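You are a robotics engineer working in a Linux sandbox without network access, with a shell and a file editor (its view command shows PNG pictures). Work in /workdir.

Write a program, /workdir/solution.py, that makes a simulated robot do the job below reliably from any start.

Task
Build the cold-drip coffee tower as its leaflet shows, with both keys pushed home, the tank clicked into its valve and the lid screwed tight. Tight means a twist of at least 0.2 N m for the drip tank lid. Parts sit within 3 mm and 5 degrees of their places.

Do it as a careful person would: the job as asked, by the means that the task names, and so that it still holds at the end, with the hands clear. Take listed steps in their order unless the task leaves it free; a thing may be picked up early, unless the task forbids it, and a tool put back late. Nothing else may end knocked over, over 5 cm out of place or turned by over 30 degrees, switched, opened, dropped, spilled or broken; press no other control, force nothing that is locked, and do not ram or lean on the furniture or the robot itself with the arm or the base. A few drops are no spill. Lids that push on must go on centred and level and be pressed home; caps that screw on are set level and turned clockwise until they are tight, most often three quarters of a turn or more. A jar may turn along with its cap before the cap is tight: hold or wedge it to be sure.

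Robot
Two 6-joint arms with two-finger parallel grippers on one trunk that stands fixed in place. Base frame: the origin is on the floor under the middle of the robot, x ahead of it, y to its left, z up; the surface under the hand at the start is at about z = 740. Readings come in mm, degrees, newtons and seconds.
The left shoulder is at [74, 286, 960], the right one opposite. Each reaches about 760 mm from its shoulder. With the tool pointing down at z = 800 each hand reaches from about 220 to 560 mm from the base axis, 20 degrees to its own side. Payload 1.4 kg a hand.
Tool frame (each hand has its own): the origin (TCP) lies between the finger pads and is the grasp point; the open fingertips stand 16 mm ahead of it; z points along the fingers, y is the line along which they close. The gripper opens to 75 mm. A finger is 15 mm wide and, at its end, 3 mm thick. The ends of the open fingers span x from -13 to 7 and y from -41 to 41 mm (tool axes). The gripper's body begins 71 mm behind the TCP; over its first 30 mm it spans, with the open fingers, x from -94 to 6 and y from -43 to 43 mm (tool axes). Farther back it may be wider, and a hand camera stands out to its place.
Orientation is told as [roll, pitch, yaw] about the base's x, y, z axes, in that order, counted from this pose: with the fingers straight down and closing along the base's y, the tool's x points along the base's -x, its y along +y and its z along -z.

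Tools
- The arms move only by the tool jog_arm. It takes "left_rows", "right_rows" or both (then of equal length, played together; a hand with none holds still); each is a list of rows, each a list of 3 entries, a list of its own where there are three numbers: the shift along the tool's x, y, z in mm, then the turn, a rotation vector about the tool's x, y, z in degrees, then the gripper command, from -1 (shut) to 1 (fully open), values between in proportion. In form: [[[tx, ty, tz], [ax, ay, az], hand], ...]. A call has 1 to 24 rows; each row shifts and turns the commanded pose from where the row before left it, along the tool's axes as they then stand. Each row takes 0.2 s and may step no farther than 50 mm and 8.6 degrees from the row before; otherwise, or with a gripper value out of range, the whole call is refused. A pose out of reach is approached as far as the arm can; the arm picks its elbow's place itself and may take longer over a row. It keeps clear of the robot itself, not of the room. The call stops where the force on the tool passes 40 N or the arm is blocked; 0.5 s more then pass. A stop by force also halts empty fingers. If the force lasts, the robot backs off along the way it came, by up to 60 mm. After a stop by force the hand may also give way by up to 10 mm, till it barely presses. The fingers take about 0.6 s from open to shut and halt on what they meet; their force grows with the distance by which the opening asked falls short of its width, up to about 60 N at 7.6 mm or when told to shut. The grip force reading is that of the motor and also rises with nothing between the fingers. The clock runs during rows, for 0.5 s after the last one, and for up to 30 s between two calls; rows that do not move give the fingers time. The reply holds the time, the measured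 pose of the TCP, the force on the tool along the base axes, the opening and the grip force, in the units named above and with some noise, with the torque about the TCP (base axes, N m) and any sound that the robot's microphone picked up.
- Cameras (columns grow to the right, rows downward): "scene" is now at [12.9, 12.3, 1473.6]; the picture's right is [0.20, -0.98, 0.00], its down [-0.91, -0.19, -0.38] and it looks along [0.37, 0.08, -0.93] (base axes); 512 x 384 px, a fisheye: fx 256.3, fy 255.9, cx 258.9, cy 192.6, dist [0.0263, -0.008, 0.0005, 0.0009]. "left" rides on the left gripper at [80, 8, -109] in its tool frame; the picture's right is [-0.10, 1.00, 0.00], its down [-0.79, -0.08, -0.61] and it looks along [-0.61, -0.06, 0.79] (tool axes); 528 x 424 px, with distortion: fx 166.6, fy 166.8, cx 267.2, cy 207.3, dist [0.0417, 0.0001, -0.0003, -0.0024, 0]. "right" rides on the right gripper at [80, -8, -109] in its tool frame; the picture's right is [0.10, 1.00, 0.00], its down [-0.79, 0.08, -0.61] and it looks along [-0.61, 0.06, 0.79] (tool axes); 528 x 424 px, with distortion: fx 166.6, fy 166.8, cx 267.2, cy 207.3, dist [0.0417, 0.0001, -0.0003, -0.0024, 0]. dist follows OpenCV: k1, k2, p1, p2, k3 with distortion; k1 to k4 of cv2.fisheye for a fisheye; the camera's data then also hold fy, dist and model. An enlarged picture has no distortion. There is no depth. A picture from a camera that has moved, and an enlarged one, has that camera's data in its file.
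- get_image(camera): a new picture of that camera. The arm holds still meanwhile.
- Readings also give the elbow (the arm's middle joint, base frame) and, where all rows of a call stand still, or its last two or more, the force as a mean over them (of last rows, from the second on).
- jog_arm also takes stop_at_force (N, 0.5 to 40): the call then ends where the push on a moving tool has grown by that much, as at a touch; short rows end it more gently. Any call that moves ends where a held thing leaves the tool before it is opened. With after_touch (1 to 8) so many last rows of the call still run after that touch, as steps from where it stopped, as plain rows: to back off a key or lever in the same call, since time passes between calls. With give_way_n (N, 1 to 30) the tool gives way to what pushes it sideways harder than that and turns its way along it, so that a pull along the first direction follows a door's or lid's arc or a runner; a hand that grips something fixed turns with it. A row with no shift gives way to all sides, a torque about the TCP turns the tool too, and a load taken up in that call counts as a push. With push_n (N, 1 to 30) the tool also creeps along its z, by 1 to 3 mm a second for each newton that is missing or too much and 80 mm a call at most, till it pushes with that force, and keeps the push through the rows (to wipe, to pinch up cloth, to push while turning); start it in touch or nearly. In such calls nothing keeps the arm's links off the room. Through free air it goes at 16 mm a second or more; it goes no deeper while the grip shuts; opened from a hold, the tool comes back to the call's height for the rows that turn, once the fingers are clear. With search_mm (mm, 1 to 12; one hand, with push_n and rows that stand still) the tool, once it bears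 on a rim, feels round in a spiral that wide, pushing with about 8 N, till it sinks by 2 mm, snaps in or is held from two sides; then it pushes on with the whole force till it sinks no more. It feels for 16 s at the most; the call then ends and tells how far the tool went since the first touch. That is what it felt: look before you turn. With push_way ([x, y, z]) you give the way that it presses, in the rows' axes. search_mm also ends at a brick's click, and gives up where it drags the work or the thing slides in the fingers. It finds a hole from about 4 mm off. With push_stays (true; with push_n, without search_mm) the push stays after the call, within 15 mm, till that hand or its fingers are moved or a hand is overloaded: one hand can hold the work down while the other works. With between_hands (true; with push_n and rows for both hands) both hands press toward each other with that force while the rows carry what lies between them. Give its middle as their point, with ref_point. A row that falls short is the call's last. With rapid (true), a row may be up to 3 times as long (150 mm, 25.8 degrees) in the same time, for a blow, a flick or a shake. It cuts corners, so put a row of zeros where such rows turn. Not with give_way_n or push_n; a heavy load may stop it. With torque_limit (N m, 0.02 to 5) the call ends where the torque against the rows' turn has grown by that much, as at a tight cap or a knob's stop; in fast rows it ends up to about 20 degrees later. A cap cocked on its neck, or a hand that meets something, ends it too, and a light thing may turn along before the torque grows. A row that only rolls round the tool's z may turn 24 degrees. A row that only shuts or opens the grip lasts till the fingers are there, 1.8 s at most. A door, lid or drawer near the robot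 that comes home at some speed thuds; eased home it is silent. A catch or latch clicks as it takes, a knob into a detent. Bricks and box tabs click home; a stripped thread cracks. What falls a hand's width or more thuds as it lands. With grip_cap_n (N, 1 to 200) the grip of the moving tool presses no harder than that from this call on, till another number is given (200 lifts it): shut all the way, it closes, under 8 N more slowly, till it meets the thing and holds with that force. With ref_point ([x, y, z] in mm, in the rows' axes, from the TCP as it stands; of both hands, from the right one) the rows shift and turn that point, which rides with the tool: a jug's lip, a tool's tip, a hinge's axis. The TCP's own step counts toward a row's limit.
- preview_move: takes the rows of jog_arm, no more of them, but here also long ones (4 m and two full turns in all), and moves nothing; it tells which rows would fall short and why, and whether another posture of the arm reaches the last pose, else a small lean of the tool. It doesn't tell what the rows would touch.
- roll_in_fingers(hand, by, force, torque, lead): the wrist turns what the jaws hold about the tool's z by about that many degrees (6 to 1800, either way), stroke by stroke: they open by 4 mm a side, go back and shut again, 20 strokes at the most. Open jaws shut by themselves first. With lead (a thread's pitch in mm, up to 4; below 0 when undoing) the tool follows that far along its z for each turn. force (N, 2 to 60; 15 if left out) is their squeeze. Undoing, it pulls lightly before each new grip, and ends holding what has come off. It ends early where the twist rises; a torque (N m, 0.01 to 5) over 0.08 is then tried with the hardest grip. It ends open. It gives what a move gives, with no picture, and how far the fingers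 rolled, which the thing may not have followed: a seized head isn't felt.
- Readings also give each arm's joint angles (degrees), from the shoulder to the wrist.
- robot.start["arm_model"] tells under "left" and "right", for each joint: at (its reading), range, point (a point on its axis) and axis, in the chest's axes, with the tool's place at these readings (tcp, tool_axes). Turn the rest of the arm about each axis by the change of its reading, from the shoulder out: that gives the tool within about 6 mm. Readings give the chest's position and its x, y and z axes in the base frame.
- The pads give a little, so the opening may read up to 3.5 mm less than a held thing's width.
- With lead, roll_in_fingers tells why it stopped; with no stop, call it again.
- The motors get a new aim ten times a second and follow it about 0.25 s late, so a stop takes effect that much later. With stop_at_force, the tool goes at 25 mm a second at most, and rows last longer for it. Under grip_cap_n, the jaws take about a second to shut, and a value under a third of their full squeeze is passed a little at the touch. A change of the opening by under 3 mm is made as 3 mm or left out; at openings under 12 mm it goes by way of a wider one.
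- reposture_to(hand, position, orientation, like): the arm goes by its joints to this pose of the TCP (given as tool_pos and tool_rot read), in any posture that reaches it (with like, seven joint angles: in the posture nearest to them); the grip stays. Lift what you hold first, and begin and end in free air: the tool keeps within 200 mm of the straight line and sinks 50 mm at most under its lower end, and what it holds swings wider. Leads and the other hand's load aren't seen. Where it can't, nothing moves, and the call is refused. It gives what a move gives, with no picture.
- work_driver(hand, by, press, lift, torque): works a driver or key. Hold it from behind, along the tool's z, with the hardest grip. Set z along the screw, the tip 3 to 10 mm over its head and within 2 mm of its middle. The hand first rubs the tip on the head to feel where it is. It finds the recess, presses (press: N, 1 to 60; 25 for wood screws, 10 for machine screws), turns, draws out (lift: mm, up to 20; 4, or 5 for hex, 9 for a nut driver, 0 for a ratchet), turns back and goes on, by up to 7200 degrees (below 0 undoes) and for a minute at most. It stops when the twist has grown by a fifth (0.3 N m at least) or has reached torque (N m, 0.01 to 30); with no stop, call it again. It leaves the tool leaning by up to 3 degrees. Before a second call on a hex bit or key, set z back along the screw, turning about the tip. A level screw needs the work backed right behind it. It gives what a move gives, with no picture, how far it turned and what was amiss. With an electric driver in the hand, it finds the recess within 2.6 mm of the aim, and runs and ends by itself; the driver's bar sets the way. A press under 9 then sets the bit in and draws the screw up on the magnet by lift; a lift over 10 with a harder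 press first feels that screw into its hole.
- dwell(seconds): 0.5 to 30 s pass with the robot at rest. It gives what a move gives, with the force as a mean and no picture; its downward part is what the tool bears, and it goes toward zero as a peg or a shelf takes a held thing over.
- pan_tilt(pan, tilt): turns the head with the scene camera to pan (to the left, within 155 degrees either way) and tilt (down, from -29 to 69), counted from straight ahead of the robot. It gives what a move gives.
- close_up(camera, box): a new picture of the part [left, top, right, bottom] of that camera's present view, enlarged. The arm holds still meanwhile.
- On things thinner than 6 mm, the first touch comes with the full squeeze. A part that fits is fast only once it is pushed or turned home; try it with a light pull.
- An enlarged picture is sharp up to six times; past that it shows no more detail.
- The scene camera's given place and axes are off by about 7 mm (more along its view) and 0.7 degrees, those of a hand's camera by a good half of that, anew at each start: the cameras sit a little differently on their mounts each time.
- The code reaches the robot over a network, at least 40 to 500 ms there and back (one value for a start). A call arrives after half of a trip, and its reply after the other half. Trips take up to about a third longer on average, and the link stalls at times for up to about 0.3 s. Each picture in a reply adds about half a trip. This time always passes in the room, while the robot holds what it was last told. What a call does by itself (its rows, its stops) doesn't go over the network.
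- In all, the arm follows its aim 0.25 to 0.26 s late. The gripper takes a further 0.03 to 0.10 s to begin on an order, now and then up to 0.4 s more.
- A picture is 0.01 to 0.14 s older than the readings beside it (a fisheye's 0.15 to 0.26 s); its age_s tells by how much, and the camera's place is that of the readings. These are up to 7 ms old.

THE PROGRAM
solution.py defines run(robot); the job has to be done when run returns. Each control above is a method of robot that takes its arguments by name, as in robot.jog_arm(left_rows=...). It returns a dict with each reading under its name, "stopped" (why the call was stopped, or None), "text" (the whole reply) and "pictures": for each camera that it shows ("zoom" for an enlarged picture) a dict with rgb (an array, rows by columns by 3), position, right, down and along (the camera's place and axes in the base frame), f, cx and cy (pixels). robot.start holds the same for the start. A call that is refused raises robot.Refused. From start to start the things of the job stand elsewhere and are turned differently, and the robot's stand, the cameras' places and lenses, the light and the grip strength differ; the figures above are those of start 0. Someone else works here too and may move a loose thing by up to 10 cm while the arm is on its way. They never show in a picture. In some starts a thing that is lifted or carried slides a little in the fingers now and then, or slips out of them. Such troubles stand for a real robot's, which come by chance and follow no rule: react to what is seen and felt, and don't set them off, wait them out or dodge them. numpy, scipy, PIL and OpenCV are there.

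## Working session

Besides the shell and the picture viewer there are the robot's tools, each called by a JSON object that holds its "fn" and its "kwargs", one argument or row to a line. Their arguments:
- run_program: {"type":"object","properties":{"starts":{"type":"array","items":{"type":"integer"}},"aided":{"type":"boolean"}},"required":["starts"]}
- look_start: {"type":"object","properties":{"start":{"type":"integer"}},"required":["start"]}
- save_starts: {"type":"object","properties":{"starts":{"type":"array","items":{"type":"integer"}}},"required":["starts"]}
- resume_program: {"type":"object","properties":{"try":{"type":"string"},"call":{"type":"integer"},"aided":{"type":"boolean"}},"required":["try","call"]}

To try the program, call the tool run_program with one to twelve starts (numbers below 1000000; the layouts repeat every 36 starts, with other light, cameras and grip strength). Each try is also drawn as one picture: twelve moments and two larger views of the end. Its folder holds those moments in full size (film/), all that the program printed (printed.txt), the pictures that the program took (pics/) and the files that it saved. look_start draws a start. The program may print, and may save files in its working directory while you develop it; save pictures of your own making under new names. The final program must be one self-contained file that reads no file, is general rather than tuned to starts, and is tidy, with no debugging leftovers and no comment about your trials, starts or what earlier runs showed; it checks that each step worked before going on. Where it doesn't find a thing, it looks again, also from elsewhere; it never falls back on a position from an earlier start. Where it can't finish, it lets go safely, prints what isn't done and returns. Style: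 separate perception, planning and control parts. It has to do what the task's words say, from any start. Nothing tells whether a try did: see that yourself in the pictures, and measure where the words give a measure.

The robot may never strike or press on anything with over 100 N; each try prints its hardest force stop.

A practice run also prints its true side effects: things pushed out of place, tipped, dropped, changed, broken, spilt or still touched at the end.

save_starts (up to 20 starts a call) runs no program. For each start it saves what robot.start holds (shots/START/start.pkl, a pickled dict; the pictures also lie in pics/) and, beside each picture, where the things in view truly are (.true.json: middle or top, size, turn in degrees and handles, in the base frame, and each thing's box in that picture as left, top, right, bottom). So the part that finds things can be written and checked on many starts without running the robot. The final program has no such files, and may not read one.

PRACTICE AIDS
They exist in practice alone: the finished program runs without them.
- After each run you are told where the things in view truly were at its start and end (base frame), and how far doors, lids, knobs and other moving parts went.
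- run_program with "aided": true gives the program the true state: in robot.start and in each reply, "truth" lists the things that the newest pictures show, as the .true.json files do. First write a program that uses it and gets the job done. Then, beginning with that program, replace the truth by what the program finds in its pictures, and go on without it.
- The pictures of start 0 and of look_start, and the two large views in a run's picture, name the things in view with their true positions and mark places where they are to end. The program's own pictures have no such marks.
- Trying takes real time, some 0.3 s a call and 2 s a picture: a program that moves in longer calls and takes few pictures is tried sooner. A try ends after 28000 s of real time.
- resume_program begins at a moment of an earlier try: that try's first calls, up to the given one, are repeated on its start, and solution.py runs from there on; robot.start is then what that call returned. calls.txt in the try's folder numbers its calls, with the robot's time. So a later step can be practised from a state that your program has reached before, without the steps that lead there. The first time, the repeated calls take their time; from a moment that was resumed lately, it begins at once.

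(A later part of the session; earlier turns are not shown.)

```bash
cd /workdir && cat src/40_fit.py src/45_find.py
```

```text
# =============================================================================
# Perception: fitting the models to pictures
# =============================================================================

class View:
    """An enlarged picture, free of distortion, and the frame of the camera that took it."""

    DIRECTIONS = 8

    def __init__(self, picture, camera):
        self.rgb, self.camera = picture['rgb'], camera
        self.f, self.centre = float(picture['f']), np.array([picture['cx'], picture['cy']], float)
        self.size = np.array(self.rgb.shape[1::-1])
        self.image = cv2.GaussianBlur(255 * (self.rgb.astype(np.float32) / 255) ** 0.8, (0, 0), 0.8)
        self.dx = cv2.Sobel(self.image, cv2.CV_32F, 1, 0) / 4
        self.dy = cv2.Sobel(self.image, cv2.CV_32F, 0, 1) / 4
        self.grain = max(0.6, float(np.percentile(np.sqrt((self.dx ** 2 + self.dy ** 2).sum(2)), 35)))
        self._distances = None

    def project(self, points):
        local = self.camera.world().local(points)
        return self.centre + self.f * local[..., :2] / np.maximum(local[..., 2:], 1.0)

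    def inside(self, pixels, border=4):
        return ((pixels > border) & (pixels < self.size - 1 - border)).all(-1)

    def distances(self):
        """For each direction, how far every pixel is from an edge that faces that way."""
        if self._distances is None:
            dx, dy = (cv2.GaussianBlur(d, (0, 0), 0.8) for d in (self.dx, self.dy))
            found = cv2.Canny((16 * dx).astype(np.int16), (16 * dy).astype(np.int16),
                              16 * 1.2 * self.grain, 16 * 2.2 * self.grain, L2gradient=True) > 0
            facing = np.arctan2(2 * (dx * dy).sum(2), (dx * dx - dy * dy).sum(2)) / (2 * np.pi)
            self._distances = np.stack([
                cv2.distanceTransform(
                    np.uint8(~(found & (np.abs((facing - k / self.DIRECTIONS + 0.5) % 1 - 0.5) < 0.1))),
                    cv2.DIST_L2, 3) for k in range(self.DIRECTIONS)])
        return self._distances

    def edge_offsets(self, pixels, normals, kinds, reach):
        """How far along its normal each pixel is from the likeliest edge, and how clear that is."""
        span = np.arange(-reach - 3.0, reach + 3.01, 0.5, dtype=np.float32)
        across = np.c_[-normals[:, 1], normals[:, 0]]
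        profile = 0
        for side in (-2.4, -1.2, 0.0, 1.2, 2.4):
            at = np.float32((pixels + side * across)[:, None] + span[:, None] * normals[:, None])
            profile = profile + cv2.remap(self.image, at[..., 0], at[..., 1], cv2.INTER_LINEAR,
                                          borderMode=cv2.BORDER_REPLICATE) / 5
        step = np.linalg.norm(profile[:, 7:-3] - profile[:, 3:-7], axis=2)
        red = profile[..., 0]
        line = 1.5 * (red[:, 5:-5] - (red[:, :-10] + red[:, 10:]) / 2 - np.abs(red[:, :-10] - red[:, 10:]) / 4)
        response = np.where(kinds[:, None] == WHITE_LINE, np.maximum(line, 0), step)
        before, peak, after = response[:, :-2], response[:, 1:-1], response[:, 2:]
        where = span[6:-6] + 0.25 * (before - after) / np.minimum(before - 2 * peak + after, -1e-6)
        clear = peak ** 2 / (peak ** 2 + (2.5 * self.grain) ** 2) * ((peak >= before) & (peak > after))
        worth = clear * (peak + 1e-6) ** 0.25 * np.exp(-0.5 * (span[6:-6] / (0.6 * reach)) ** 2)
        rows, best = np.arange(len(pixels)), worth.argmax(1)
        return np.clip(where[rows, best], -reach, reach), clear[rows, best]


def spread(*sigmas):
    """Columns that span how far a frame may be off: three shifts and three turns in its own axes."""
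    return np.diag(np.array(sigmas, float))[:, np.array(sigmas) > 0]


def rarity(slopes):
    """Weights for edge samples, by which those count more that tell what few others do."""
    leverage = (slopes @ np.linalg.inv(slopes.T @ slopes + 4 * np.eye(slopes.shape[1])) * slopes).sum(1)
    weights = (leverage + 1e-6) ** 0.75
    return weights / weights.sum()


class Fit:
    """Moves the free frames until the bodies' edges lie on those of the pictures.

    free maps each frame to its spread; blockers are bodies that only hide things.
    """

    EDGE_NOISE = 1.5

    def __init__(self, views, bodies, free, blockers=()):
        self.views, self.bodies, self.free = list(views), list(bodies), dict(free)
        self.blockers = [b for b in dict.fromkeys(self.bodies + list(blockers)) if not b.shape.glass]
        self.start = {frame: frame.pose for frame in self.free}
        ends = np.cumsum([0] + [s.shape[1] for s in self.free.values()])
        self.slot = {frame: slice(a, b) for frame, a, b in zip(self.free, ends, ends[1:])}
        self.x = np.zeros(ends[-1])
        self.covariance = np.eye(ends[-1])
        self.sets, self.hits = [], []

    def apply(self, x):
        self.x = x
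        for frame, columns in self.free.items():
            frame.pose = self.start[frame].stepped(columns @ x[self.slot[frame]])

    def collect(self, views=None, bodies=None):
        """Lists, for each picture and body, the edge samples that should show."""
        self.sets = []
        for view, body in itertools.product(views or self.views, bodies or self.bodies):
            eye, pose = view.camera.world().p, body.world()
            points, tangents, kinds = body.shape.edges(pose.local(eye))
            world = pose(points)
            keep = np.flatnonzero(view.inside(view.project(world)) & (world[:, 2] > TABLE - 8)
                                  & (view.camera.world().local(world)[:, 2] > 25))
            for other in self.blockers:
                if len(keep):
                    keep = keep[~hidden(other, eye, world[keep], -0.7 if other is body else 0.3)]
            if len(keep):
                self.sets.append((view, body, points[keep], tangents[keep], kinds[keep]))

    def linearise(self, view, body, points, tangents):
        """Pixels and normals of edge samples, and how the pixels move with the unknowns."""
        pose, camera = body.world(), view.camera.world()
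        world = pose(points)
        local = camera.local(world)
        depth = np.maximum(local[:, 2:], 1.0)
        lens = view.f / depth[:, :, None] * (camera.R.T[:2] - (local[:, :2] / depth)[:, :, None] * camera.R.T[2])
        along = unit((lens @ (tangents @ pose.R.T)[:, :, None])[..., 0])
        slopes = np.zeros((len(points), 2, len(self.x)))
        for sign, chain in ((1, body.chain()), (-1, view.camera.chain())):
            for frame in chain:
                if frame in self.free:
                    at = frame.world()
                    swing = np.radians(np.cross((world - at.p)[:, None], lens))
                    slopes[:, :, self.slot[frame]] += sign * np.dstack([lens @ at.R, swing @ at.R]) @ self.free[frame]
        return view.centre + view.f * local[:, :2] / depth, np.c_[-along[:, 1], along[:, 0]], slopes

    def search(self, tries=1200, frames=None, views=None, bodies=None):
        """Finds the rough answer by trying many at once, with ever sharper eyes; for some of it, if that is given."""
        self.collect(views, bodies)
        total = sum(len(s[2]) for s in self.sets)
        if total < 8:
            return self
        parts, across, every, moving = [], [], max(1, total // 350), np.zeros(len(self.x))
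        for frame in frames or self.free:
            moving[self.slot[frame]] = 1
        for view, body, points, tangents, _ in self.sets:
            pixels, normals, slopes = self.linearise(view, body, points[::every], tangents[::every])
            slopes *= moving
            facing = np.round(np.arctan2(normals[:, 1], normals[:, 0]) / np.pi * view.DIRECTIONS)
            parts.append((view, np.float32(pixels), facing.astype(int) % view.DIRECTIONS, np.float32(slopes)))
            across.append((normals[:, :, None] * slopes).sum(1))
        weights = np.split(rarity(np.vstack(across)), np.cumsum([len(rows) for rows in across])[:-1])
        slopes = np.concatenate([p[3] for p in parts]).reshape(-1, len(self.x))
        power, axes = np.linalg.eigh(2 * slopes.T @ slopes / len(slopes))
        swing = np.sqrt(np.maximum(power, 1e-9))
        random = np.random.default_rng(len(slopes))
        blur = float(np.clip(swing.max() / 4, 1.5, 9.0))
        steps = 1.2 * random.standard_normal((2 * tries, len(self.x))) * np.minimum(1, swing / blur) @ axes.T
        steps[0] = 0
        for level in range(7):
            score = -0.004 * ((self.x + steps) ** 2).sum(1)
            for (view, pixels, facing, slope), weight in zip(parts, weights):
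                at = np.rint(pixels[:, :, None] + slope @ np.float32(steps.T)).astype(np.int32)
                far = view.distances()[facing[:, None], at[:, 1].clip(0, view.size[1] - 1),
                                       at[:, 0].clip(0, view.size[0] - 1)]
                score += weight @ (1 / (1 + (far / blur) ** 2))
            best = steps[np.argsort(-score)[:max(6, 60 >> level)]]
            jitter = random.standard_normal((tries, len(self.x))) * np.minimum(0.5, 0.8 * blur / swing) @ axes.T
            steps = np.vstack([best, best[random.integers(len(best), size=tries)]
                               + jitter * random.uniform(0.2, 1.0, (tries, 1))])
            blur = max(1.2, 0.65 * blur)
        self.apply(self.x + best[0] * moving)
        return self

    def refine(self, reaches=(5, 4, 3, 2, 2)):
        """Least squares on the edges nearby; notes how well each body is borne out."""
        for turn, reach in enumerate(reaches):
            if turn in (0, 2):
                self.collect()
            if not self.sets:
                break
            rows = []
            for view, body, points, tangents, kinds in self.sets:
                pixels, normals, slopes = self.linearise(view, body, points, tangents)
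                rows.append(((normals[:, :, None] * slopes).sum(1), *view.edge_offsets(pixels, normals, kinds, reach)))
            slopes, offsets, clear = (np.concatenate(c) for c in zip(*rows))
            step = np.zeros(len(self.x))
            for _ in range(4):
                weight = clear / (1 + ((offsets - slopes @ step) / (0.3 * reach)) ** 2) / self.EDGE_NOISE ** 2
                self.covariance = np.linalg.inv((slopes.T * weight) @ slopes + np.eye(len(step)))
                step = self.covariance @ (slopes.T @ (weight * offsets) - self.x)
            self.apply(self.x + step)
            self.hits = [(view, body, clarity * (np.abs(offset - slope @ step) < 1.3))
                         for (view, body, *_), (slope, offset, clarity) in zip(self.sets, rows)]
        return self

    def seen(self, bodies, views=None):
        """How many edge samples of these bodies should show."""
        return sum(len(hits) for view, body, hits in self.hits if body in bodies and view in (views or self.views))

    def support(self, bodies, views=None):
        """The share of those samples that the pictures bear out."""
        found = sum(hits.sum() for view, body, hits in self.hits if body in bodies and view in (views or self.views))
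        return float(found) / (self.seen(bodies, views) + 5)

    def undo(self):
        self.apply(np.zeros(len(self.x)))


def hidden(body, eye, points, grow):
    """Which points a body hides from an eye; the piece of it that bears the camera hides none."""
    pose = body.world()
    eye, points = pose.local(eye), pose.local(points)
    sight = unit(points - eye)
    result = np.zeros(len(points), bool)
    for solid in body.shape.solids:
        near = np.flatnonzero(np.linalg.norm(np.cross(sight, solid.middle - eye), axis=1) < solid.radius + 2)
        if len(near) and (solid.normals @ eye - solid.offsets).max() > 12:
            result[near] |= solid.hides(eye, points[near], grow)
    return result


# =============================================================================
# Perception: finding things on the table
# =============================================================================

TABLE_COLOUR = np.array([80.0, 130.0, 175.0])


class TableMap(View):
    """Pictures from one viewpoint, redrawn as by a camera there that looks straight down."""

    SCALE = 0.9
    FAR, NEAR, LEFT, RIGHT = 880.0, 130.0, 660.0, -680.0

    def __init__(self, views):
        self.views, self.eye = views, views[0].camera.world().p
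        ys, xs = np.meshgrid(np.arange(self.LEFT, self.RIGHT, -self.SCALE), np.arange(self.FAR, self.NEAR, -self.SCALE))
        self.spots = np.dstack([xs, ys, np.full_like(xs, TABLE)])
        total, weight = np.zeros(self.spots.shape, np.float32), np.zeros(xs.shape, np.float32)
        for view in views:
            at = np.float32(view.project(self.spots))
            share = np.clip(np.minimum(at, view.size - 1 - at).min(2) / 20, 0, 1).astype(np.float32) * view.f ** 2
            share *= view.camera.world().local(self.spots)[..., 2] > 25
            tile = np.float32(cv2.remap(view.rgb, at[..., 0], at[..., 1], cv2.INTER_LINEAR)) + 1
            both = (share > 0) & (weight > 0)
            if both.sum() > 500:
                tile *= np.median(total[both] / weight[both, None] / tile[both], axis=0)
            total += tile * share[..., None]
            weight += share
        self.covered = weight > 0
        rgb = total / np.maximum(weight, 1e-6)[..., None]
        blue = (rgb[..., 2] > 1.3 * rgb[..., 0]) & (rgb[..., 2] > 70)
        if blue.sum() > 500:
            rgb *= TABLE_COLOUR / np.median(rgb[blue], axis=0)
        picture = {'rgb': np.uint8(rgb.clip(0, 255)), 'f': (self.eye[2] - TABLE) / self.SCALE,
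                   'cx': (self.LEFT - self.eye[1]) / self.SCALE, 'cy': (self.FAR - self.eye[0]) / self.SCALE}
        super().__init__(picture, Frame(Pose(self.eye, np.c_[-Y, -X, -Z])))
        self.masks = self.sort_colours()
        self.table, self.foreign = self.outline()

    def sort_colours(self):
        red, green, blue = cv2.split(np.log(cv2.GaussianBlur(np.float32(self.rgb), (0, 0), 1.2) + 4))
        warmth, tint, light = red - blue, green - (red + blue) / 2, np.exp(green)
        masks = {'wood': (warmth > 0.05) & (warmth < 1.1) & (np.abs(tint) < 0.2) & (light < 160),
                 'red': (warmth > 0.5) & (tint < -0.2),
                 'brass': (warmth > 0.4) & (tint > 0.25),
                 'black': (warmth < 0.05) & (light < 72),
                 'pale': (np.abs(warmth) < 0.42) & (light > 125),
                 'blue': (warmth < -0.6) & (light > 60)}
        masks['steel'] = masks['black'] | (np.abs(warmth + 0.25) < 0.3)
        plain, teal = np.float32(masks['blue']), green - blue
        usual = cv2.blur(teal * plain, (151, 151)) / np.maximum(cv2.blur(plain, (151, 151)), 1e-3)
        masks['glass'] = closed((teal > np.minimum(usual + 0.03, -0.2)) & (light > 60), 11)
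        return {name: mask & self.covered for name, mask in masks.items()}

    def outline(self):
        """Masks of the table top and of the big pale things on it."""
        table, foreign = np.zeros((2, *self.covered.shape), np.uint8)
        patches = [c for c in outlines(opened(self.masks['blue'], 21)) if cv2.contourArea(c) > 8000]
        if patches:
            cv2.fillConvexPoly(table, cv2.convexHull(np.vstack(patches)), 1)
        _, labels = cv2.connectedComponents(np.uint8(~closed(self.masks['pale'], 7) & self.covered))
        enclosed = labels != np.bincount(labels[self.masks['blue']], minlength=1).argmax()
        for contour in outlines(opened(closed(enclosed & self.covered, 15), 81)):
            cv2.fillConvexPoly(foreign, cv2.convexHull(contour), 1)
        return table > 0, foreign > 0

    def lookup(self, image, pixels):
        at = np.rint(pixels).astype(int)
        return image[at[..., 1].clip(0, self.size[1] - 1), at[..., 0].clip(0, self.size[0] - 1)]

    def scan(self, kind, rest, taken, near=None):
        """The likeliest poses of a part that rests so, best first; taken masks what is spoken for."""
        shape = SHAPES[kind]
        mask = self.masks[COLOURS[kind]] & ~taken
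        pitch = 4.0 if shape.radius > 80 else 2.5
        upright_round = shape.round and abs(rest[2, 2]) > 0.99
        span = 180 if COLOURS[kind] == 'wood' and kind != 'upright' else 360
        yaws = [0.0] if upright_round else np.arange(0, span, 4.0 if shape.radius > 80 else 10.0)
        spots = self.spots[::round(pitch / self.SCALE), ::round(pitch / self.SCALE)].reshape(-1, 3)
        spots = spots[self.lookup(self.table & ~self.foreign, self.project(spots))]
        if near is not None:
            spots = spots[np.linalg.norm(spots[:, :2] - near[0][:2], axis=1) < near[1]]
        size = max(3, round(np.sort(np.ptp(shape.corners, axis=0))[1] / self.SCALE / 1.5))
        middles = spots + Z * (resting(shape, rest)(shape.middle)[2] - TABLE)
        density = self.lookup(cv2.blur(np.float32(mask), (size, size)), self.project(middles))
        if kind == 'key':
            density *= self.lookup(cv2.blur(np.float32(mask), (61, 61)), self.project(middles)) < 0.45
        spots = spots[density > 0.3]
        cells = np.round(spots[:, 0] / 90) * 100 + np.round(spots[:, 1] / 90)
        found, core = [], shape.core()
        for cell, yaw in itertools.product(np.unique(cells), yaws):
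            here = spots[cells == cell]
            pose = resting(shape, rz(yaw) @ rest, *here[0, :2])
            shifts = here - here[0]
            share = self.lookup(mask, self.slid(pose(core), shifts)).mean(1)
            shifts, share = shifts[share > 0.55], share[share > 0.55]
            if len(shifts):
                score = self.likeness(shape, pose, shifts, 0.7 * pitch / self.SCALE) * np.minimum(share, 0.8)
                found.append((score.max(), pose.shifted(shifts[score.argmax()])))
        best = []
        for _, pose in sorted(found, key=lambda f: -f[0])[:60]:
            if all(np.abs(pose(core) - other(core)).max() > 12 for other in best):
                best.append(pose)
        return best

    def slid(self, points, shifts):
        """The pixels of points for each of many shifts along the table."""
        return self.project(points) - shifts[:, None, 1::-1] * (self.f / (self.eye[2] - points[:, 2:]))

    def likeness(self, shape, pose, shifts, blur):
        points, tangents, _ = shape.edges(pose.local(self.eye))
        every = max(1, len(points) // 90)
        points, tangents = pose(points[::every]), tangents[::every] @ pose.R.T
        along = self.project(points + tangents) - self.project(points)
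        facing = np.round(np.arctan2(along[:, 0], -along[:, 1]) / np.pi * self.DIRECTIONS).astype(int)
        at = np.rint(self.slid(points, shifts)).astype(int).clip(0, self.size - 1)
        far = self.distances()[facing % self.DIRECTIONS, at[..., 1], at[..., 0]]
        return (1 / (1 + (far / blur) ** 2)).mean(1)

    def silhouette(self, body):
        mask = np.zeros(self.covered.shape, np.uint8)
        for solid in body.shape.solids:
            if body.world()(solid.corners)[:, 2].max() < self.eye[2] - 40:
                hull = cv2.convexHull(np.int32(self.project(body.world()(solid.corners)).clip(-4000, 4000)))
                cv2.fillConvexPoly(mask, hull, 1)
        return mask > 0

    def find(self, kind, rests, taken, blockers=(), near=None):
        """The best match for a part as (worth, pose), or (0, None)."""
        best = (0.0, None)
        for rest in rests:
            for pose in self.scan(kind, rest, taken, near)[:10 if kind == 'key' else 5]:
                ground = Frame(Pose(pose(SHAPES[kind].middle)))
                body = Frame(ground.pose.inv() @ pose, ground, SHAPES[kind])
                fit = Fit([self], [body], {ground: spread(3, 3, 4, 1, 1, 5)}, blockers).search(300).refine((3, 2, 2))
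                inside, mask = self.silhouette(body), self.masks[COLOURS[kind]] & ~taken
                rim = grown(inside, 17) & ~grown(inside, 5)
                share, spill = (mask[part].sum() / (part.sum() + 1) for part in (inside, rim))
                worth = fit.support([body]) * min(1.0, share / 0.6) * (1 - spill * (0.25 if body.shape.glass else 1))
                best = max(best, (worth, body.world()), key=lambda b: b[0])
        return best


def outlines(mask):
    return cv2.findContours(np.uint8(mask), cv2.RETR_EXTERNAL, cv2.CHAIN_APPROX_SIMPLE)[0]


def grown(mask, size):
    return cv2.dilate(np.uint8(mask), np.ones((size, size))) > 0


def closed(mask, size):
    return ~grown(~grown(mask, size), size)


def opened(mask, size):
    return ~closed(~mask, size)


class Clutter:
    """Whatever else is on the table, as areas that are taken up to some height."""

    BATTEN, LOW, MIDDLING, TALL = 8.0, 20.0, 80.0, 300.0

    def __init__(self, table_map, parts):
        masks, ahead = table_map.masks, table_map.spots[..., 0]
        explained = np.any([table_map.silhouette(p) for p in parts], axis=0)
        rack = grown(np.any([table_map.silhouette(p) for p in parts if p.name in RACKED], axis=0), 71)
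        unknown = table_map.covered & ~masks['blue'] & ~masks['black'] & (ahead > ahead[table_map.table].min() + 25)
        battens = opened(unknown & rack & ~grown(explained, 5), 3)
        unknown = opened(unknown & ~rack & ~grown(explained, 11), 7)
        coloured = opened(closed(unknown & (masks['wood'] | masks['red'] | masks['brass']), 9), 21)
        big = table_map.foreign & grown(table_map.table, 3)
        tall = big & (ahead > 640)
        tall |= unknown & (cv2.dilate(np.uint8(tall), np.ones((1, 241))) > 0)
        self.layers = [(height, cv2.distanceTransform(np.uint8(~mask), cv2.DIST_L2, 3) * TableMap.SCALE)
                       for height, mask in ((self.BATTEN, battens), (self.LOW, unknown),
                                            (self.MIDDLING, coloured | big), (self.TALL, tall))]
        self.off_table = cv2.distanceTransform(np.uint8(table_map.table), cv2.DIST_L2, 3) * TableMap.SCALE

    def cells(self, points):
        rows, columns = self.off_table.shape
        return (np.clip((TableMap.FAR - points[:, 0]) / TableMap.SCALE, 0, rows - 1).astype(int),
                np.clip((TableMap.LEFT - points[:, 1]) / TableMap.SCALE, 0, columns - 1).astype(int))

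    def gap(self, points):
        cells = self.cells(points)
        return min(np.maximum(away[cells] - 1, points[:, 2] - TABLE - height).min() for height, away in self.layers)

    def free_table(self, points):
        """How much bare table there is round the spots under these points."""
        cells = self.cells(points)
        return min(away[cells].min() for away in [self.off_table] + [away for _, away in self.layers])
```

```bash
cd /workdir && cat src/47_eyes.py src/50_space.py
```

```text
# =============================================================================
# Perception: looking with the robot's cameras
# =============================================================================

def camera_pose(picture):
    left, _, right = np.linalg.svd(np.c_[picture['right'], picture['down'], picture['along']])
    return Pose(picture['position'], left @ right)


def raw_pixels(picture, points):
    """Where points, in a camera's axes, fall in its plain picture."""
    k, off_axis = picture['dist'], np.maximum(np.hypot(points[:, 0], points[:, 1]), 1e-9)
    angle = np.minimum(np.arctan2(off_axis, points[:, 2]), 1.25)
    r = angle if picture['model'] == 'fisheye' else np.tan(angle)
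    r = r * (1 + k[0] * r ** 2 + k[1] * r ** 4)
    return points[:, :2] * (r / off_axis)[:, None] * (picture['f'], picture['fy']) + (picture['cx'], picture['cy'])


class Eyes:
    """Takes pictures and brings the scene up to date with them. A camera is an arm, or None for the head's."""

    FINDING_ORDER = ['base', 'upright', 'upright', 'wide shelf', 'narrow shelf', 'spreader', 'valve', 'lid', 'funnel',
                     'filter', 'tank', 'carafe', 'chamber', 'key', 'key']
    WOBBLE = spread(2, 2, 2, 0.35, 0.35, 0.35)
    SLIDE = spread(4, 0.5, 4, 1.5, 6, 1.5)
    ASKEW = spread(2, 2, 2.5, 2, 2, 2)

    def __init__(self, robot, scene):
        self.robot, self.scene = robot, scene
        self.plain = {arm: robot.start['pictures'][arm.name] for arm in scene.arms}
        self.cameras = {arm: Frame(arm.reading.inv() @ camera_pose(self.plain[arm]), arm.mount) for arm in scene.arms}
        self.head = Frame(Pose())
        self.sightings = {arm: [] for arm in scene.arms}

    def face_table(self):
        self.robot.pan_tilt(pan=0, tilt=60)
        self.plain[None] = self.robot.get_image(camera='scene')['pictures']['scene']
        self.head.pose = Pose(self.plain[None]['position'])
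        self.cameras[None] = Frame(self.head.pose.inv() @ camera_pose(self.plain[None]), self.head)

    def zoom(self, camera, point, radius):
        """An enlarged picture of what is within a radius of a point, or None if the camera faces away from it."""
        plain, frame = self.plain[camera], self.cameras[camera]
        middle = frame.world().local(point)
        pixels = raw_pixels(plain, middle + radius * np.array([X, -X, Y, -Y]))
        half = max(np.ptp(pixels, axis=0).max() / 2, 24)
        low, high = (np.clip(pixels.mean(0) + side * half, 0, plain['rgb'].shape[1::-1]).astype(int) for side in (-1, 1))
        if middle[2] < 30 or (high - low).min() < 0.7 * half:
            return None
        reply = self.robot.close_up(camera=camera.name if camera else 'scene', box=[*low.tolist(), *high.tolist()])
        picture = reply['pictures']['zoom']
        if camera:
            frame = Frame(camera.reading.inv() @ camera_pose(picture), camera.mount)
        return View(picture, frame)

    def map_table(self, camera=None):
        tiles = itertools.product((310, 630), (460, 160, -140, -460))
        return TableMap([view for view in (self.zoom(camera, np.array([x, y, 750.0]), 185) for x, y in tiles) if view])

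    def discover(self):
        """Finds all parts on the table; says whether that worked."""
        scene, table_map = self.scene, self.map_table()
        taken, parts = np.zeros_like(table_map.covered), []
        for kind in self.FINDING_ORDER:
            worth, pose = table_map.find(kind, RESTS[kind][:1], taken, parts)
            if worth < 0.3:
                return False
            parts.append(Frame(pose, shape=SHAPES[kind], name=kind))
            taken |= table_map.silhouette(parts[-1])
        scene.parts, scene.base = parts, parts[0]
        for part in parts:
            self.lay_down(part, RESTS[part.name][0], 8.0 if part.name in RACKED else 0.0)
        self.level_head()
        table_map = TableMap(table_map.views)
        for part in parts[1:]:
            self.refit([table_map], part, spread(5, 5, 0.5, 0.3, 0.3, 2))
        scene.clutter = Clutter(table_map, parts)
        return True

    def strayed(self, views):
        """The loose parts that these pictures don't show where they were."""
        def gone(part):
            start, ground = part.pose, self.ground(part)
            fit = Fit(views, [part], {ground: spread(1.5, 1.5, 0, 0, 0, 1)}, self.scene.bodies()).refine((3, 2))
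            part.parent, part.pose = None, start
            return fit.seen([part]) > 0.25 * len(part.shape.samples) and fit.support([part]) < 0.4

        return [part for part in self.scene.loose() if gone(part)]

    def all_in_place(self):
        """Whether a glance over the table shows everything where it was."""
        views = [self.zoom(None, np.array([450.0, y, 750.0]), 290) for y in (260, -260)]
        return self.check_base() and not self.scene.lost and not self.strayed([view for view in views if view])

    def review(self):
        """Finds the parts anew that have been moved or dropped; those that it can't find stay lost."""
        scene, table_map = self.scene, self.map_table()
        scene.lost += [part for part in self.strayed([table_map]) if part not in scene.lost]
        if not self.check_base():
            scene.lost.insert(0, scene.base)
        self.look_for_lost(table_map)
        if not scene.lost:
            scene.clutter = Clutter(table_map, scene.parts + [b for arm in scene.arms for b in arm.bodies()])

    def look_for_lost(self, table_map):
        scene = self.scene
        for part in list(scene.lost):
            known = [body for body in scene.bodies() if not set(body.chain()) & set(scene.lost)]
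            taken = np.any([table_map.silhouette(body) for body in known if not body.shape.glass], axis=0)
            worth, pose = table_map.find(part.name, RESTS[part.name], taken, known)
            if worth > 0.35:
                part.put(pose)
                scene.lost.remove(part)

    def lay_down(self, part, rest, height):
        """Slides a part along the head camera's line of sight till it rests at a height over the table."""
        eye, middle = self.head.pose.p, part.world()(part.shape.middle)
        pose = resting(part.shape, rz(azimuth((part.world().R @ rest.T)[:, 0])) @ rest).shifted(Z * height)
        share = (pose(part.shape.middle)[2] - eye[2]) / (middle[2] - eye[2])
        part.put(pose.shifted((eye + (middle - eye) * share) * (1, 1, 0)))

    def level_head(self):
        """Corrects the head camera's height and lean by the wooden parts, which lie level at known heights."""
        wood = [part for part in self.scene.parts if COLOURS[part.name] == 'wood']
        views = [self.zoom(None, part.world()(part.shape.middle), part.shape.radius + 15) for part in wood]
        grounds = [self.ground(part) for part in wood]
        free = {self.head: spread(0, 0, 10, 1, 1, 0), **{ground: spread(12, 12, 0.2, 0, 0, 1) for ground in grounds}}
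        Fit([view for view in views if view], wood, free, self.scene.parts).refine((7, 6, 5, 4, 3, 2, 2))
        for part in wood:
            part.attach(None)

    @staticmethod
    def ground(part):
        """Hangs a part on a level frame at its middle, about which a fit can move it."""
        part.attach(Frame(Pose(part.world()(part.shape.middle))))
        return part.parent

    def refit(self, views, part, freedom, wobbling=(), least=0.0):
        """Fits a part that isn't held to pictures, keeps the result if it is borne out, and tells how well it is."""
        parent, ground = part.parent, self.ground(part)
        bodies = self.scene.carried(part)
        fit = Fit(views, bodies, {ground: freedom, **{arm.tool: self.WOBBLE for arm in wobbling}}, self.scene.bodies())
        support = fit.search().refine().support(bodies)
        if support < least:
            fit.undo()
        part.attach(parent)
        return support

    def sight_base(self, arm):
        """Learns more of an arm's errors from where its camera sees the base; says whether it saw it."""
        base = self.scene.base
        view = self.zoom(arm, base.world()(24 * Z), 135)
        slopes = arm.slopes(arm.q, arm.lag)
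        doubt = np.linalg.cholesky(slopes @ arm.covariance @ slopes.T + self.WOBBLE ** 2 / 4)
        for tries in (2000, 5000) if view else ():
            fit = Fit([view], [base], {arm.mount: doubt}, self.scene.bodies())
            fit.search(tries).search().refine((8, 6, 4, 3, 2, 2))
            seen_at = arm.mount.world()
            fit.undo()
            if fit.support([base]) > 0.65 and fit.seen([base]) > 120:
                noise = doubt @ fit.covariance @ doubt.T + np.diag([0.3, 0.3, 0.3, 0.04, 0.04, 0.04]) ** 2
                self.sightings[arm].append((arm.q, arm.lag, seen_at, noise))
                arm.calibrate(self.sightings[arm])
                return True
        return False

    def check_base(self):
        """Follows small shifts of the tower; says whether it is still about where it was."""
        base = self.scene.base
        view = self.zoom(None, base.world()(24 * Z), 130)
        ground = self.ground(base)
        fit = Fit([view], [base], {ground: spread(3, 3, 0, 0, 0, 1.5)}, self.scene.bodies()).search().refine()
        found = fit.support([base]) > 0.55
        if not found:
            fit.undo()
        base.attach(None)
        return found or fit.seen([base]) < 80

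    def sight(self, arm, part):
        """Fixes a loose part in relation to a hand that hovers before it; says whether it was there."""
        reach = min(part.shape.radius, 90) + 22
        view = self.zoom(arm, part.world()(part.shape.middle), reach)
        if view is None:
            return False
        unsure = 4.0 if part.name in ('tank', 'chamber') else 0.5
        support = self.refit([view], part, spread(4, 4, unsure, unsure, unsure, 4), [arm], 0.4)
        arm.trim()
        return support >= 0.4

    def check_grip(self, arm, loosely=1.0):
        """Finds how a hand holds its part, and tells how well that is borne out."""
        bodies = self.scene.carried(arm.grip)
        view = self.zoom(arm, arm.tool.pose(Z * 12), min(arm.held.shape.radius + 25, 85))
        fit = Fit([view], bodies, {arm.grip: self.SLIDE * loosely}, self.scene.bodies()).search(2000).refine()
        if fit.support(bodies) < 0.35:
            fit.undo()
        arm.regrip()
        return fit.support(bodies)

    def gauge(self, arm, hosts, point, radius, helper=None):
        """Fixes the part in a hand in relation to its hosts; tells how well each of the two is borne out."""
        held = self.scene.carried(arm.grip)
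        views = self.views_of(point, radius, [arm] + ([helper] if helper else []))
        free = {**{frame: self.WOBBLE / 1.3 for frame in views}, arm.tool: self.WOBBLE, arm.grip: self.SLIDE / 2}
        head = self.head.pose
        fit = Fit(views.values(), held + hosts, free, self.scene.bodies())
        for frame, view in views.items():
            fit.search(600, [frame], [view], [host for host in hosts if frame not in host.chain()])
        fit.search(1000, [arm.grip] + ([] if arm.tool in views else [arm.tool]), bodies=held)
        fit.refine((5, 4, 3, 3, 2, 2))
        self.head.pose = head
        for hand in self.scene.arms:
            hand.trim()
        arm.regrip()
        return fit.support(held), fit.support(hosts)

    def views_of(self, point, radius, arms):
        """Pictures of a place from these arms and from the head, by the frames that bear the cameras."""
        views = {arm.tool if arm else self.head: self.zoom(arm, point, radius) for arm in [*arms, None]}
        return {frame: view for frame, view in views.items() if view}

    def inspect(self, arms, part, hosts, point, radius):
        """Finds how a part that was let go lies on its hosts, and tells how well that is borne out."""
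        views = self.views_of(point, radius, arms)
        bodies, head = self.scene.carried(part), self.head.pose
        fit = Fit(views.values(), bodies + hosts, {part: self.ASKEW, **dict.fromkeys(views, self.WOBBLE / 1.3)},
                  self.scene.bodies())
        for frame, view in views.items():
            fit.search(600, [frame], [view], hosts)
        fit.search(1000, [part], bodies=bodies).refine((5, 4, 3, 3, 2, 2))
        self.head.pose = head
        for arm in arms:
            arm.trim()
        return fit.support(bodies)


# =============================================================================
# Planning: free room and routes
# =============================================================================

def gap_between(pose_a, a, pose_b, b, enough=40.0):
    """The room between two shapes, negative where they overlap, and told only up to enough."""
    link, gap = pose_b.inv() @ pose_a, enough
    if b.distance(link(a.middle)) - a.radius < enough:
        for points, shape in ((link(a.cloud), b), (link.local(b.cloud), a)):
            points = points[(np.abs(points - shape.middle) < shape.half + max(gap, 0.0)).all(1)]
            if len(points):
                gap = min(gap, shape.distance(points).min())
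    return gap


def hand_pieces(side, tool, opening):
    """The palm and the fingers at a pose of the tool, as (pose, shape)."""
    return [(tool, PALMS[side])] + [(tool @ Pose(Y * sign * opening / 2), shape) for sign, shape in zip((1, -1), FINGERS)]


def arm_pieces(arm, q, opening):
    return hand_pieces(arm.side, arm.place(q), opening) + list(zip(arm.limb_poses(q), LIMBS))


def backed(tool, distance):
    return tool @ Pose(-Z * distance)


def posture_cost(q):
    return max(0.0, 18 - joint_room(q)) / 6 + max(0.0, -q[1]) / 12 + (np.abs(q[3:] - (0, 90, 0)) / 110).sum() ** 2 / 2


class Space:
    """The room that an arm has while everything else stands still.

    Gaps are told less what each piece needs for itself: the palm needs more than a fingertip.
    """

    PALM_NEEDS, LIMB_NEEDS, TIP_SPARES = 3.0, 4.0, 3.0

    def __init__(self, scene, arm, without=(), extra=(), enough=40.0, height_counts=1.0):
        self.scene, self.arm, self.enough, self.height_counts = scene, arm, enough, height_counts
        left_out = arm.bodies() + scene.carried(arm.tool) + list(without)
        self.things = [(b.world(), b.shape) for b in scene.bodies() if b not in left_out] + list(extra)
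        self.middles = np.array([pose(shape.middle) for pose, shape in self.things])
        self.axes = np.array([pose.R for pose, _ in self.things])
        self.halves = np.array([shape.half for _, shape in self.things])

    def gap_of(self, pose, shape, enough, spare=0.0):
        """The gap round one shape; spare is added to its height over the table and the clutter."""
        points = pose(shape.cloud) + Z * spare
        gap = min(enough, (points[:, 2].min() - TABLE) * self.height_counts)
        if self.scene.clutter is not None:
            gap = min(gap, self.scene.clutter.gap(points))
        offsets = pose(shape.middle) - self.middles
        turns = np.abs(pose.R.T @ self.axes)
        bounds = np.maximum((np.abs((offsets[:, None] @ self.axes)[:, 0]) - self.halves - shape.half @ turns).max(1),
                            (np.abs(offsets @ pose.R) - shape.half - (turns @ self.halves[..., None])[..., 0]).max(1))
        for k in np.argsort(bounds):
            if bounds[k] >= gap or gap < 0:
                break
            if self.things[k][1] is not TRUNK or shape not in LIMBS[:2]:
                gap = min(gap, gap_between(pose, shape, *self.things[k], gap))
        return gap

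    def gap(self, q, opening, load=()):
        """The least gap of the arm at these angles; load lists (pose in the tool, shape) of what it holds."""
        if joint_room(q) < 2 or q[1] < -22:
            return -99.0
        tool, limbs = self.arm.place(q), self.arm.limb_poses(q)
        palm, *fingers = hand_pieces(self.arm.side, tool, opening)
        checks = [(*palm, 0.0, self.PALM_NEEDS)] + [(*finger, self.TIP_SPARES, 0.0) for finger in fingers]
        checks += [(tool @ pose, shape, 0.0, 0.0) for pose, shape in load]
        checks += [(pose, shape, 0.0, self.LIMB_NEEDS) for pose, shape in zip(limbs, LIMBS)]
        gap = gap_between(*palm, limbs[0], LIMBS[0], self.enough)
        for pose, shape, spare, needs in checks:
            if gap < 0:
                break
            gap = min(gap, self.gap_of(pose, shape, gap + needs, spare) - needs)
        return gap

    def gap_along(self, poses, opening, load=()):
        gap = self.enough
        for pose in poses:
            if gap >= 0:
                gap = min(gap, self.gap(self.arm.solve(pose), opening, load))
        return gap


class Router:
    """Finds ways through joint space for an arm with what it now holds."""

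    LEVERS = np.array([9.0, 9.0, 8.0, 6.0, 4.5, 3.0])
    WANTED_GAP = 22.0

    def __init__(self, scene, arm, opening):
        self.arm, self.opening, self.space = arm, opening, Space(scene, arm, height_counts=0.35)
        self.load = [(arm.tool.pose.inv() @ p.world(), p.shape) for p in scene.carried(arm.tool)]
        self.random = np.random.default_rng(0)
        self.ends, self.wanted = [], self.WANTED_GAP

    def length(self, a, b):
        return np.linalg.norm((a - b) * self.LEVERS, axis=-1)

    def gap(self, q):
        return self.space.gap(q, self.opening, self.load)

    def needed(self, q):
        """The gap to keep: close to the ends of a route, little more than they have themselves."""
        return min([self.wanted] + [gap - 1.5 + 0.06 * self.length(q, end) for end, gap in self.ends])

    def advance(self, a, b, limit=1e9):
        """How far the straight way from a to b is free, as the last angles on it."""
        total, done, last = max(self.length(a, b), 1e-6), 0.0, a
        step = 8.0
        while done < min(total, limit):
            done = min(done + step, total)
            q = a + (b - a) * (done / total)
            gap = self.gap(q)
            if gap < self.needed(q):
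                break
            last, step = q, max(7.0, 1.2 * gap)
        return b if last is not a and self.length(last, b) < 1e-6 else last

    def route(self, start, goal):
        """The corners of a free way from start to goal."""
        self.ends = [(q, self.gap(q)) for q in (start, goal)]
        if self.ends[1][1] < -50:
            raise Trouble('a pose is out of reach')
        for self.wanted, tries in ((self.WANTED_GAP, 150), (12.0, 500), (6.0, 2500)):
            path = [start, goal] if self.advance(start, goal) is goal else self.connect(start, goal, tries)
            if path:
                return self.shorten(path)
        raise Trouble('there is no free way for the %s arm' % self.arm.name)

    def sample(self, start, goal):
        """Angles near those on the straight way, most often with the hand raised or drawn toward the shoulder."""
        q = start + (goal - start) * self.random.choice([0, 1, self.random.random()])
        scale, tool = self.random.choice([0.3, 1.0, 2.0]), self.arm.place(q)
        inward = unit((self.arm.foot - tool.p) * (1, 1, 0))
        drift = 70 * Z + 20 * inward if self.random.random() < 0.5 else 30 * Z + 80 * inward
        moved = self.arm.solve(tool.shifted(self.random.normal(drift, 45) * scale))
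        q = q if joint_room(moved) < 2 else moved
        return np.clip(q + self.random.normal(0, (8, 5, 6, 12, 12, 15)) * scale, JOINT_LOW + 3, JOINT_HIGH - 3)

    def connect(self, start, goal, tries):
        """Grows a tree from each end till they meet."""
        trees = [[[start]], [[goal]]]
        for turn in range(tries):
            target, branches = self.sample(start, goal), []
            for tree, limit in ((trees[turn % 2], 260.0), (trees[1 - turn % 2], 1e9)):
                branch = min(tree, key=lambda b: self.length(b[-1], target))
                reached = self.advance(branch[-1], target, limit)
                if reached is branch[-1]:
                    break
                tree.append(branch + [reached])
                branches.append(tree[-1])
                if len(branches) == 2 and reached is target:
                    path = branches[0] + branches[1][-2::-1]
                    return path if turn % 2 == 0 else path[::-1]
                target = reached
        return None

    def shorten(self, path):
        for _ in range(2 if len(path) > 2 else 0):
            path = [a + (b - a) * share for a, b in zip(path, path[1:]) for share in (0, 0.5)] + path[-1:]
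            k = 0
            while k < len(path) - 2:
                for far in range(len(path) - 1, k + 1, -1):
                    if self.advance(path[k], path[far]) is path[far]:
                        del path[k + 1:far]
                        break
                k += 1
            path = path[::-1]
        return path

    def steps(self, path):
        """The way in steps of one row each: short ones where there is little room, and at the corners."""
        steps = []
        for a, b in zip(path, path[1:]):
            total, done = self.length(a, b), 0.0
            while done < total:
                gap = self.gap(a + (b - a) * (done / total))
                done = min(total, done + float(np.clip(min(1.5 * gap, 12 + 0.5 * min(done, total - done)), 9, 42)))
                steps.append(a + (b - a) * (done / total))
        return steps


def viewpoints(arm, target, distances, count):
    """Angles of an arm, at random, at which its camera has a point in clear view beside the fingers."""
    found = []
    limits = [distances, (-120, 120), (12, 80), (-3, 20), (-25, 25), (-35, 35)]
    for distance, heading, dip, ahead, aside, roll in np.random.default_rng(2).uniform(*zip(*limits), (count, 6)):
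        looking = rz(heading) @ ry(dip - 90) @ DOWN @ rz(roll)
        R = looking @ rx(aside) @ ry(ahead)
        q = arm.solve(Pose(target - looking[:, 2] * distance - R @ arm.lens, R))
        if joint_room(q) > 6 and q[1] > -12:
            found.append(q)
    return found


def calibration_tour(scene, arm, count):
    """Postures as unlike as can be, from all of which the arm's camera sees the base."""
    space, target = Space(scene, arm, enough=60.0), scene.base.world()(24 * Z)
    choices = [q for q in viewpoints(arm, target, (230, 400), 900) if q[2] < 140 and space.gap(q, OPEN) > 55]
    choices = np.array([q for q in choices if arm.place(q)(arm.lens)[2] > 880])
    chosen = [int(np.argmin(np.abs(choices - np.median(choices, axis=0)).sum(1)))]
    while len(chosen) < min(count, len(choices)):
        chosen.append(int(np.linalg.norm(choices[:, None] - choices[chosen], axis=2).min(1).argmax()))
    tour = [choices[chosen.pop(0)]]
    while chosen:
        tour.append(choices[chosen.pop(int(np.argmin(np.abs(choices[chosen] - tour[-1]).sum(1))))])
    return tour


def lookout(scene, arm, points, eyes, extra=()):
    """Angles at which an arm's camera sees these points best, and from another side than these eyes do.

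    It keeps clear of the extra (pose, shape) as well.
    """
    target, options = points.mean(0), []
    blockers = [b for b in scene.bodies() if b not in arm.bodies() and not b.shape.glass]
    for q in viewpoints(arm, target, (170, 340), 2000):
        eye = arm.place(q)(arm.lens)
        sight = unit(target - eye)
        alike = max([abs(sight @ unit(target - other)) for other in eyes], default=0.0)
        options.append((norm(target - eye) / 100 + 2 * alike ** 2 + 2 * abs(sight[2] + 0.45) + posture_cost(q) / 3, q, eye))
    space, best = Space(scene, arm, extra=extra), (math.inf, None)
    for cost, q, eye in sorted(options, key=lambda o: o[0]):
        if cost < best[0] and space.gap(q, OPEN) > 26:
            cost += 6 * np.any([hidden(body, eye, points, -0.5) for body in blockers], axis=0).mean()
            best = min(best, (cost, q), key=lambda b: b[0])
    return best[1]
```

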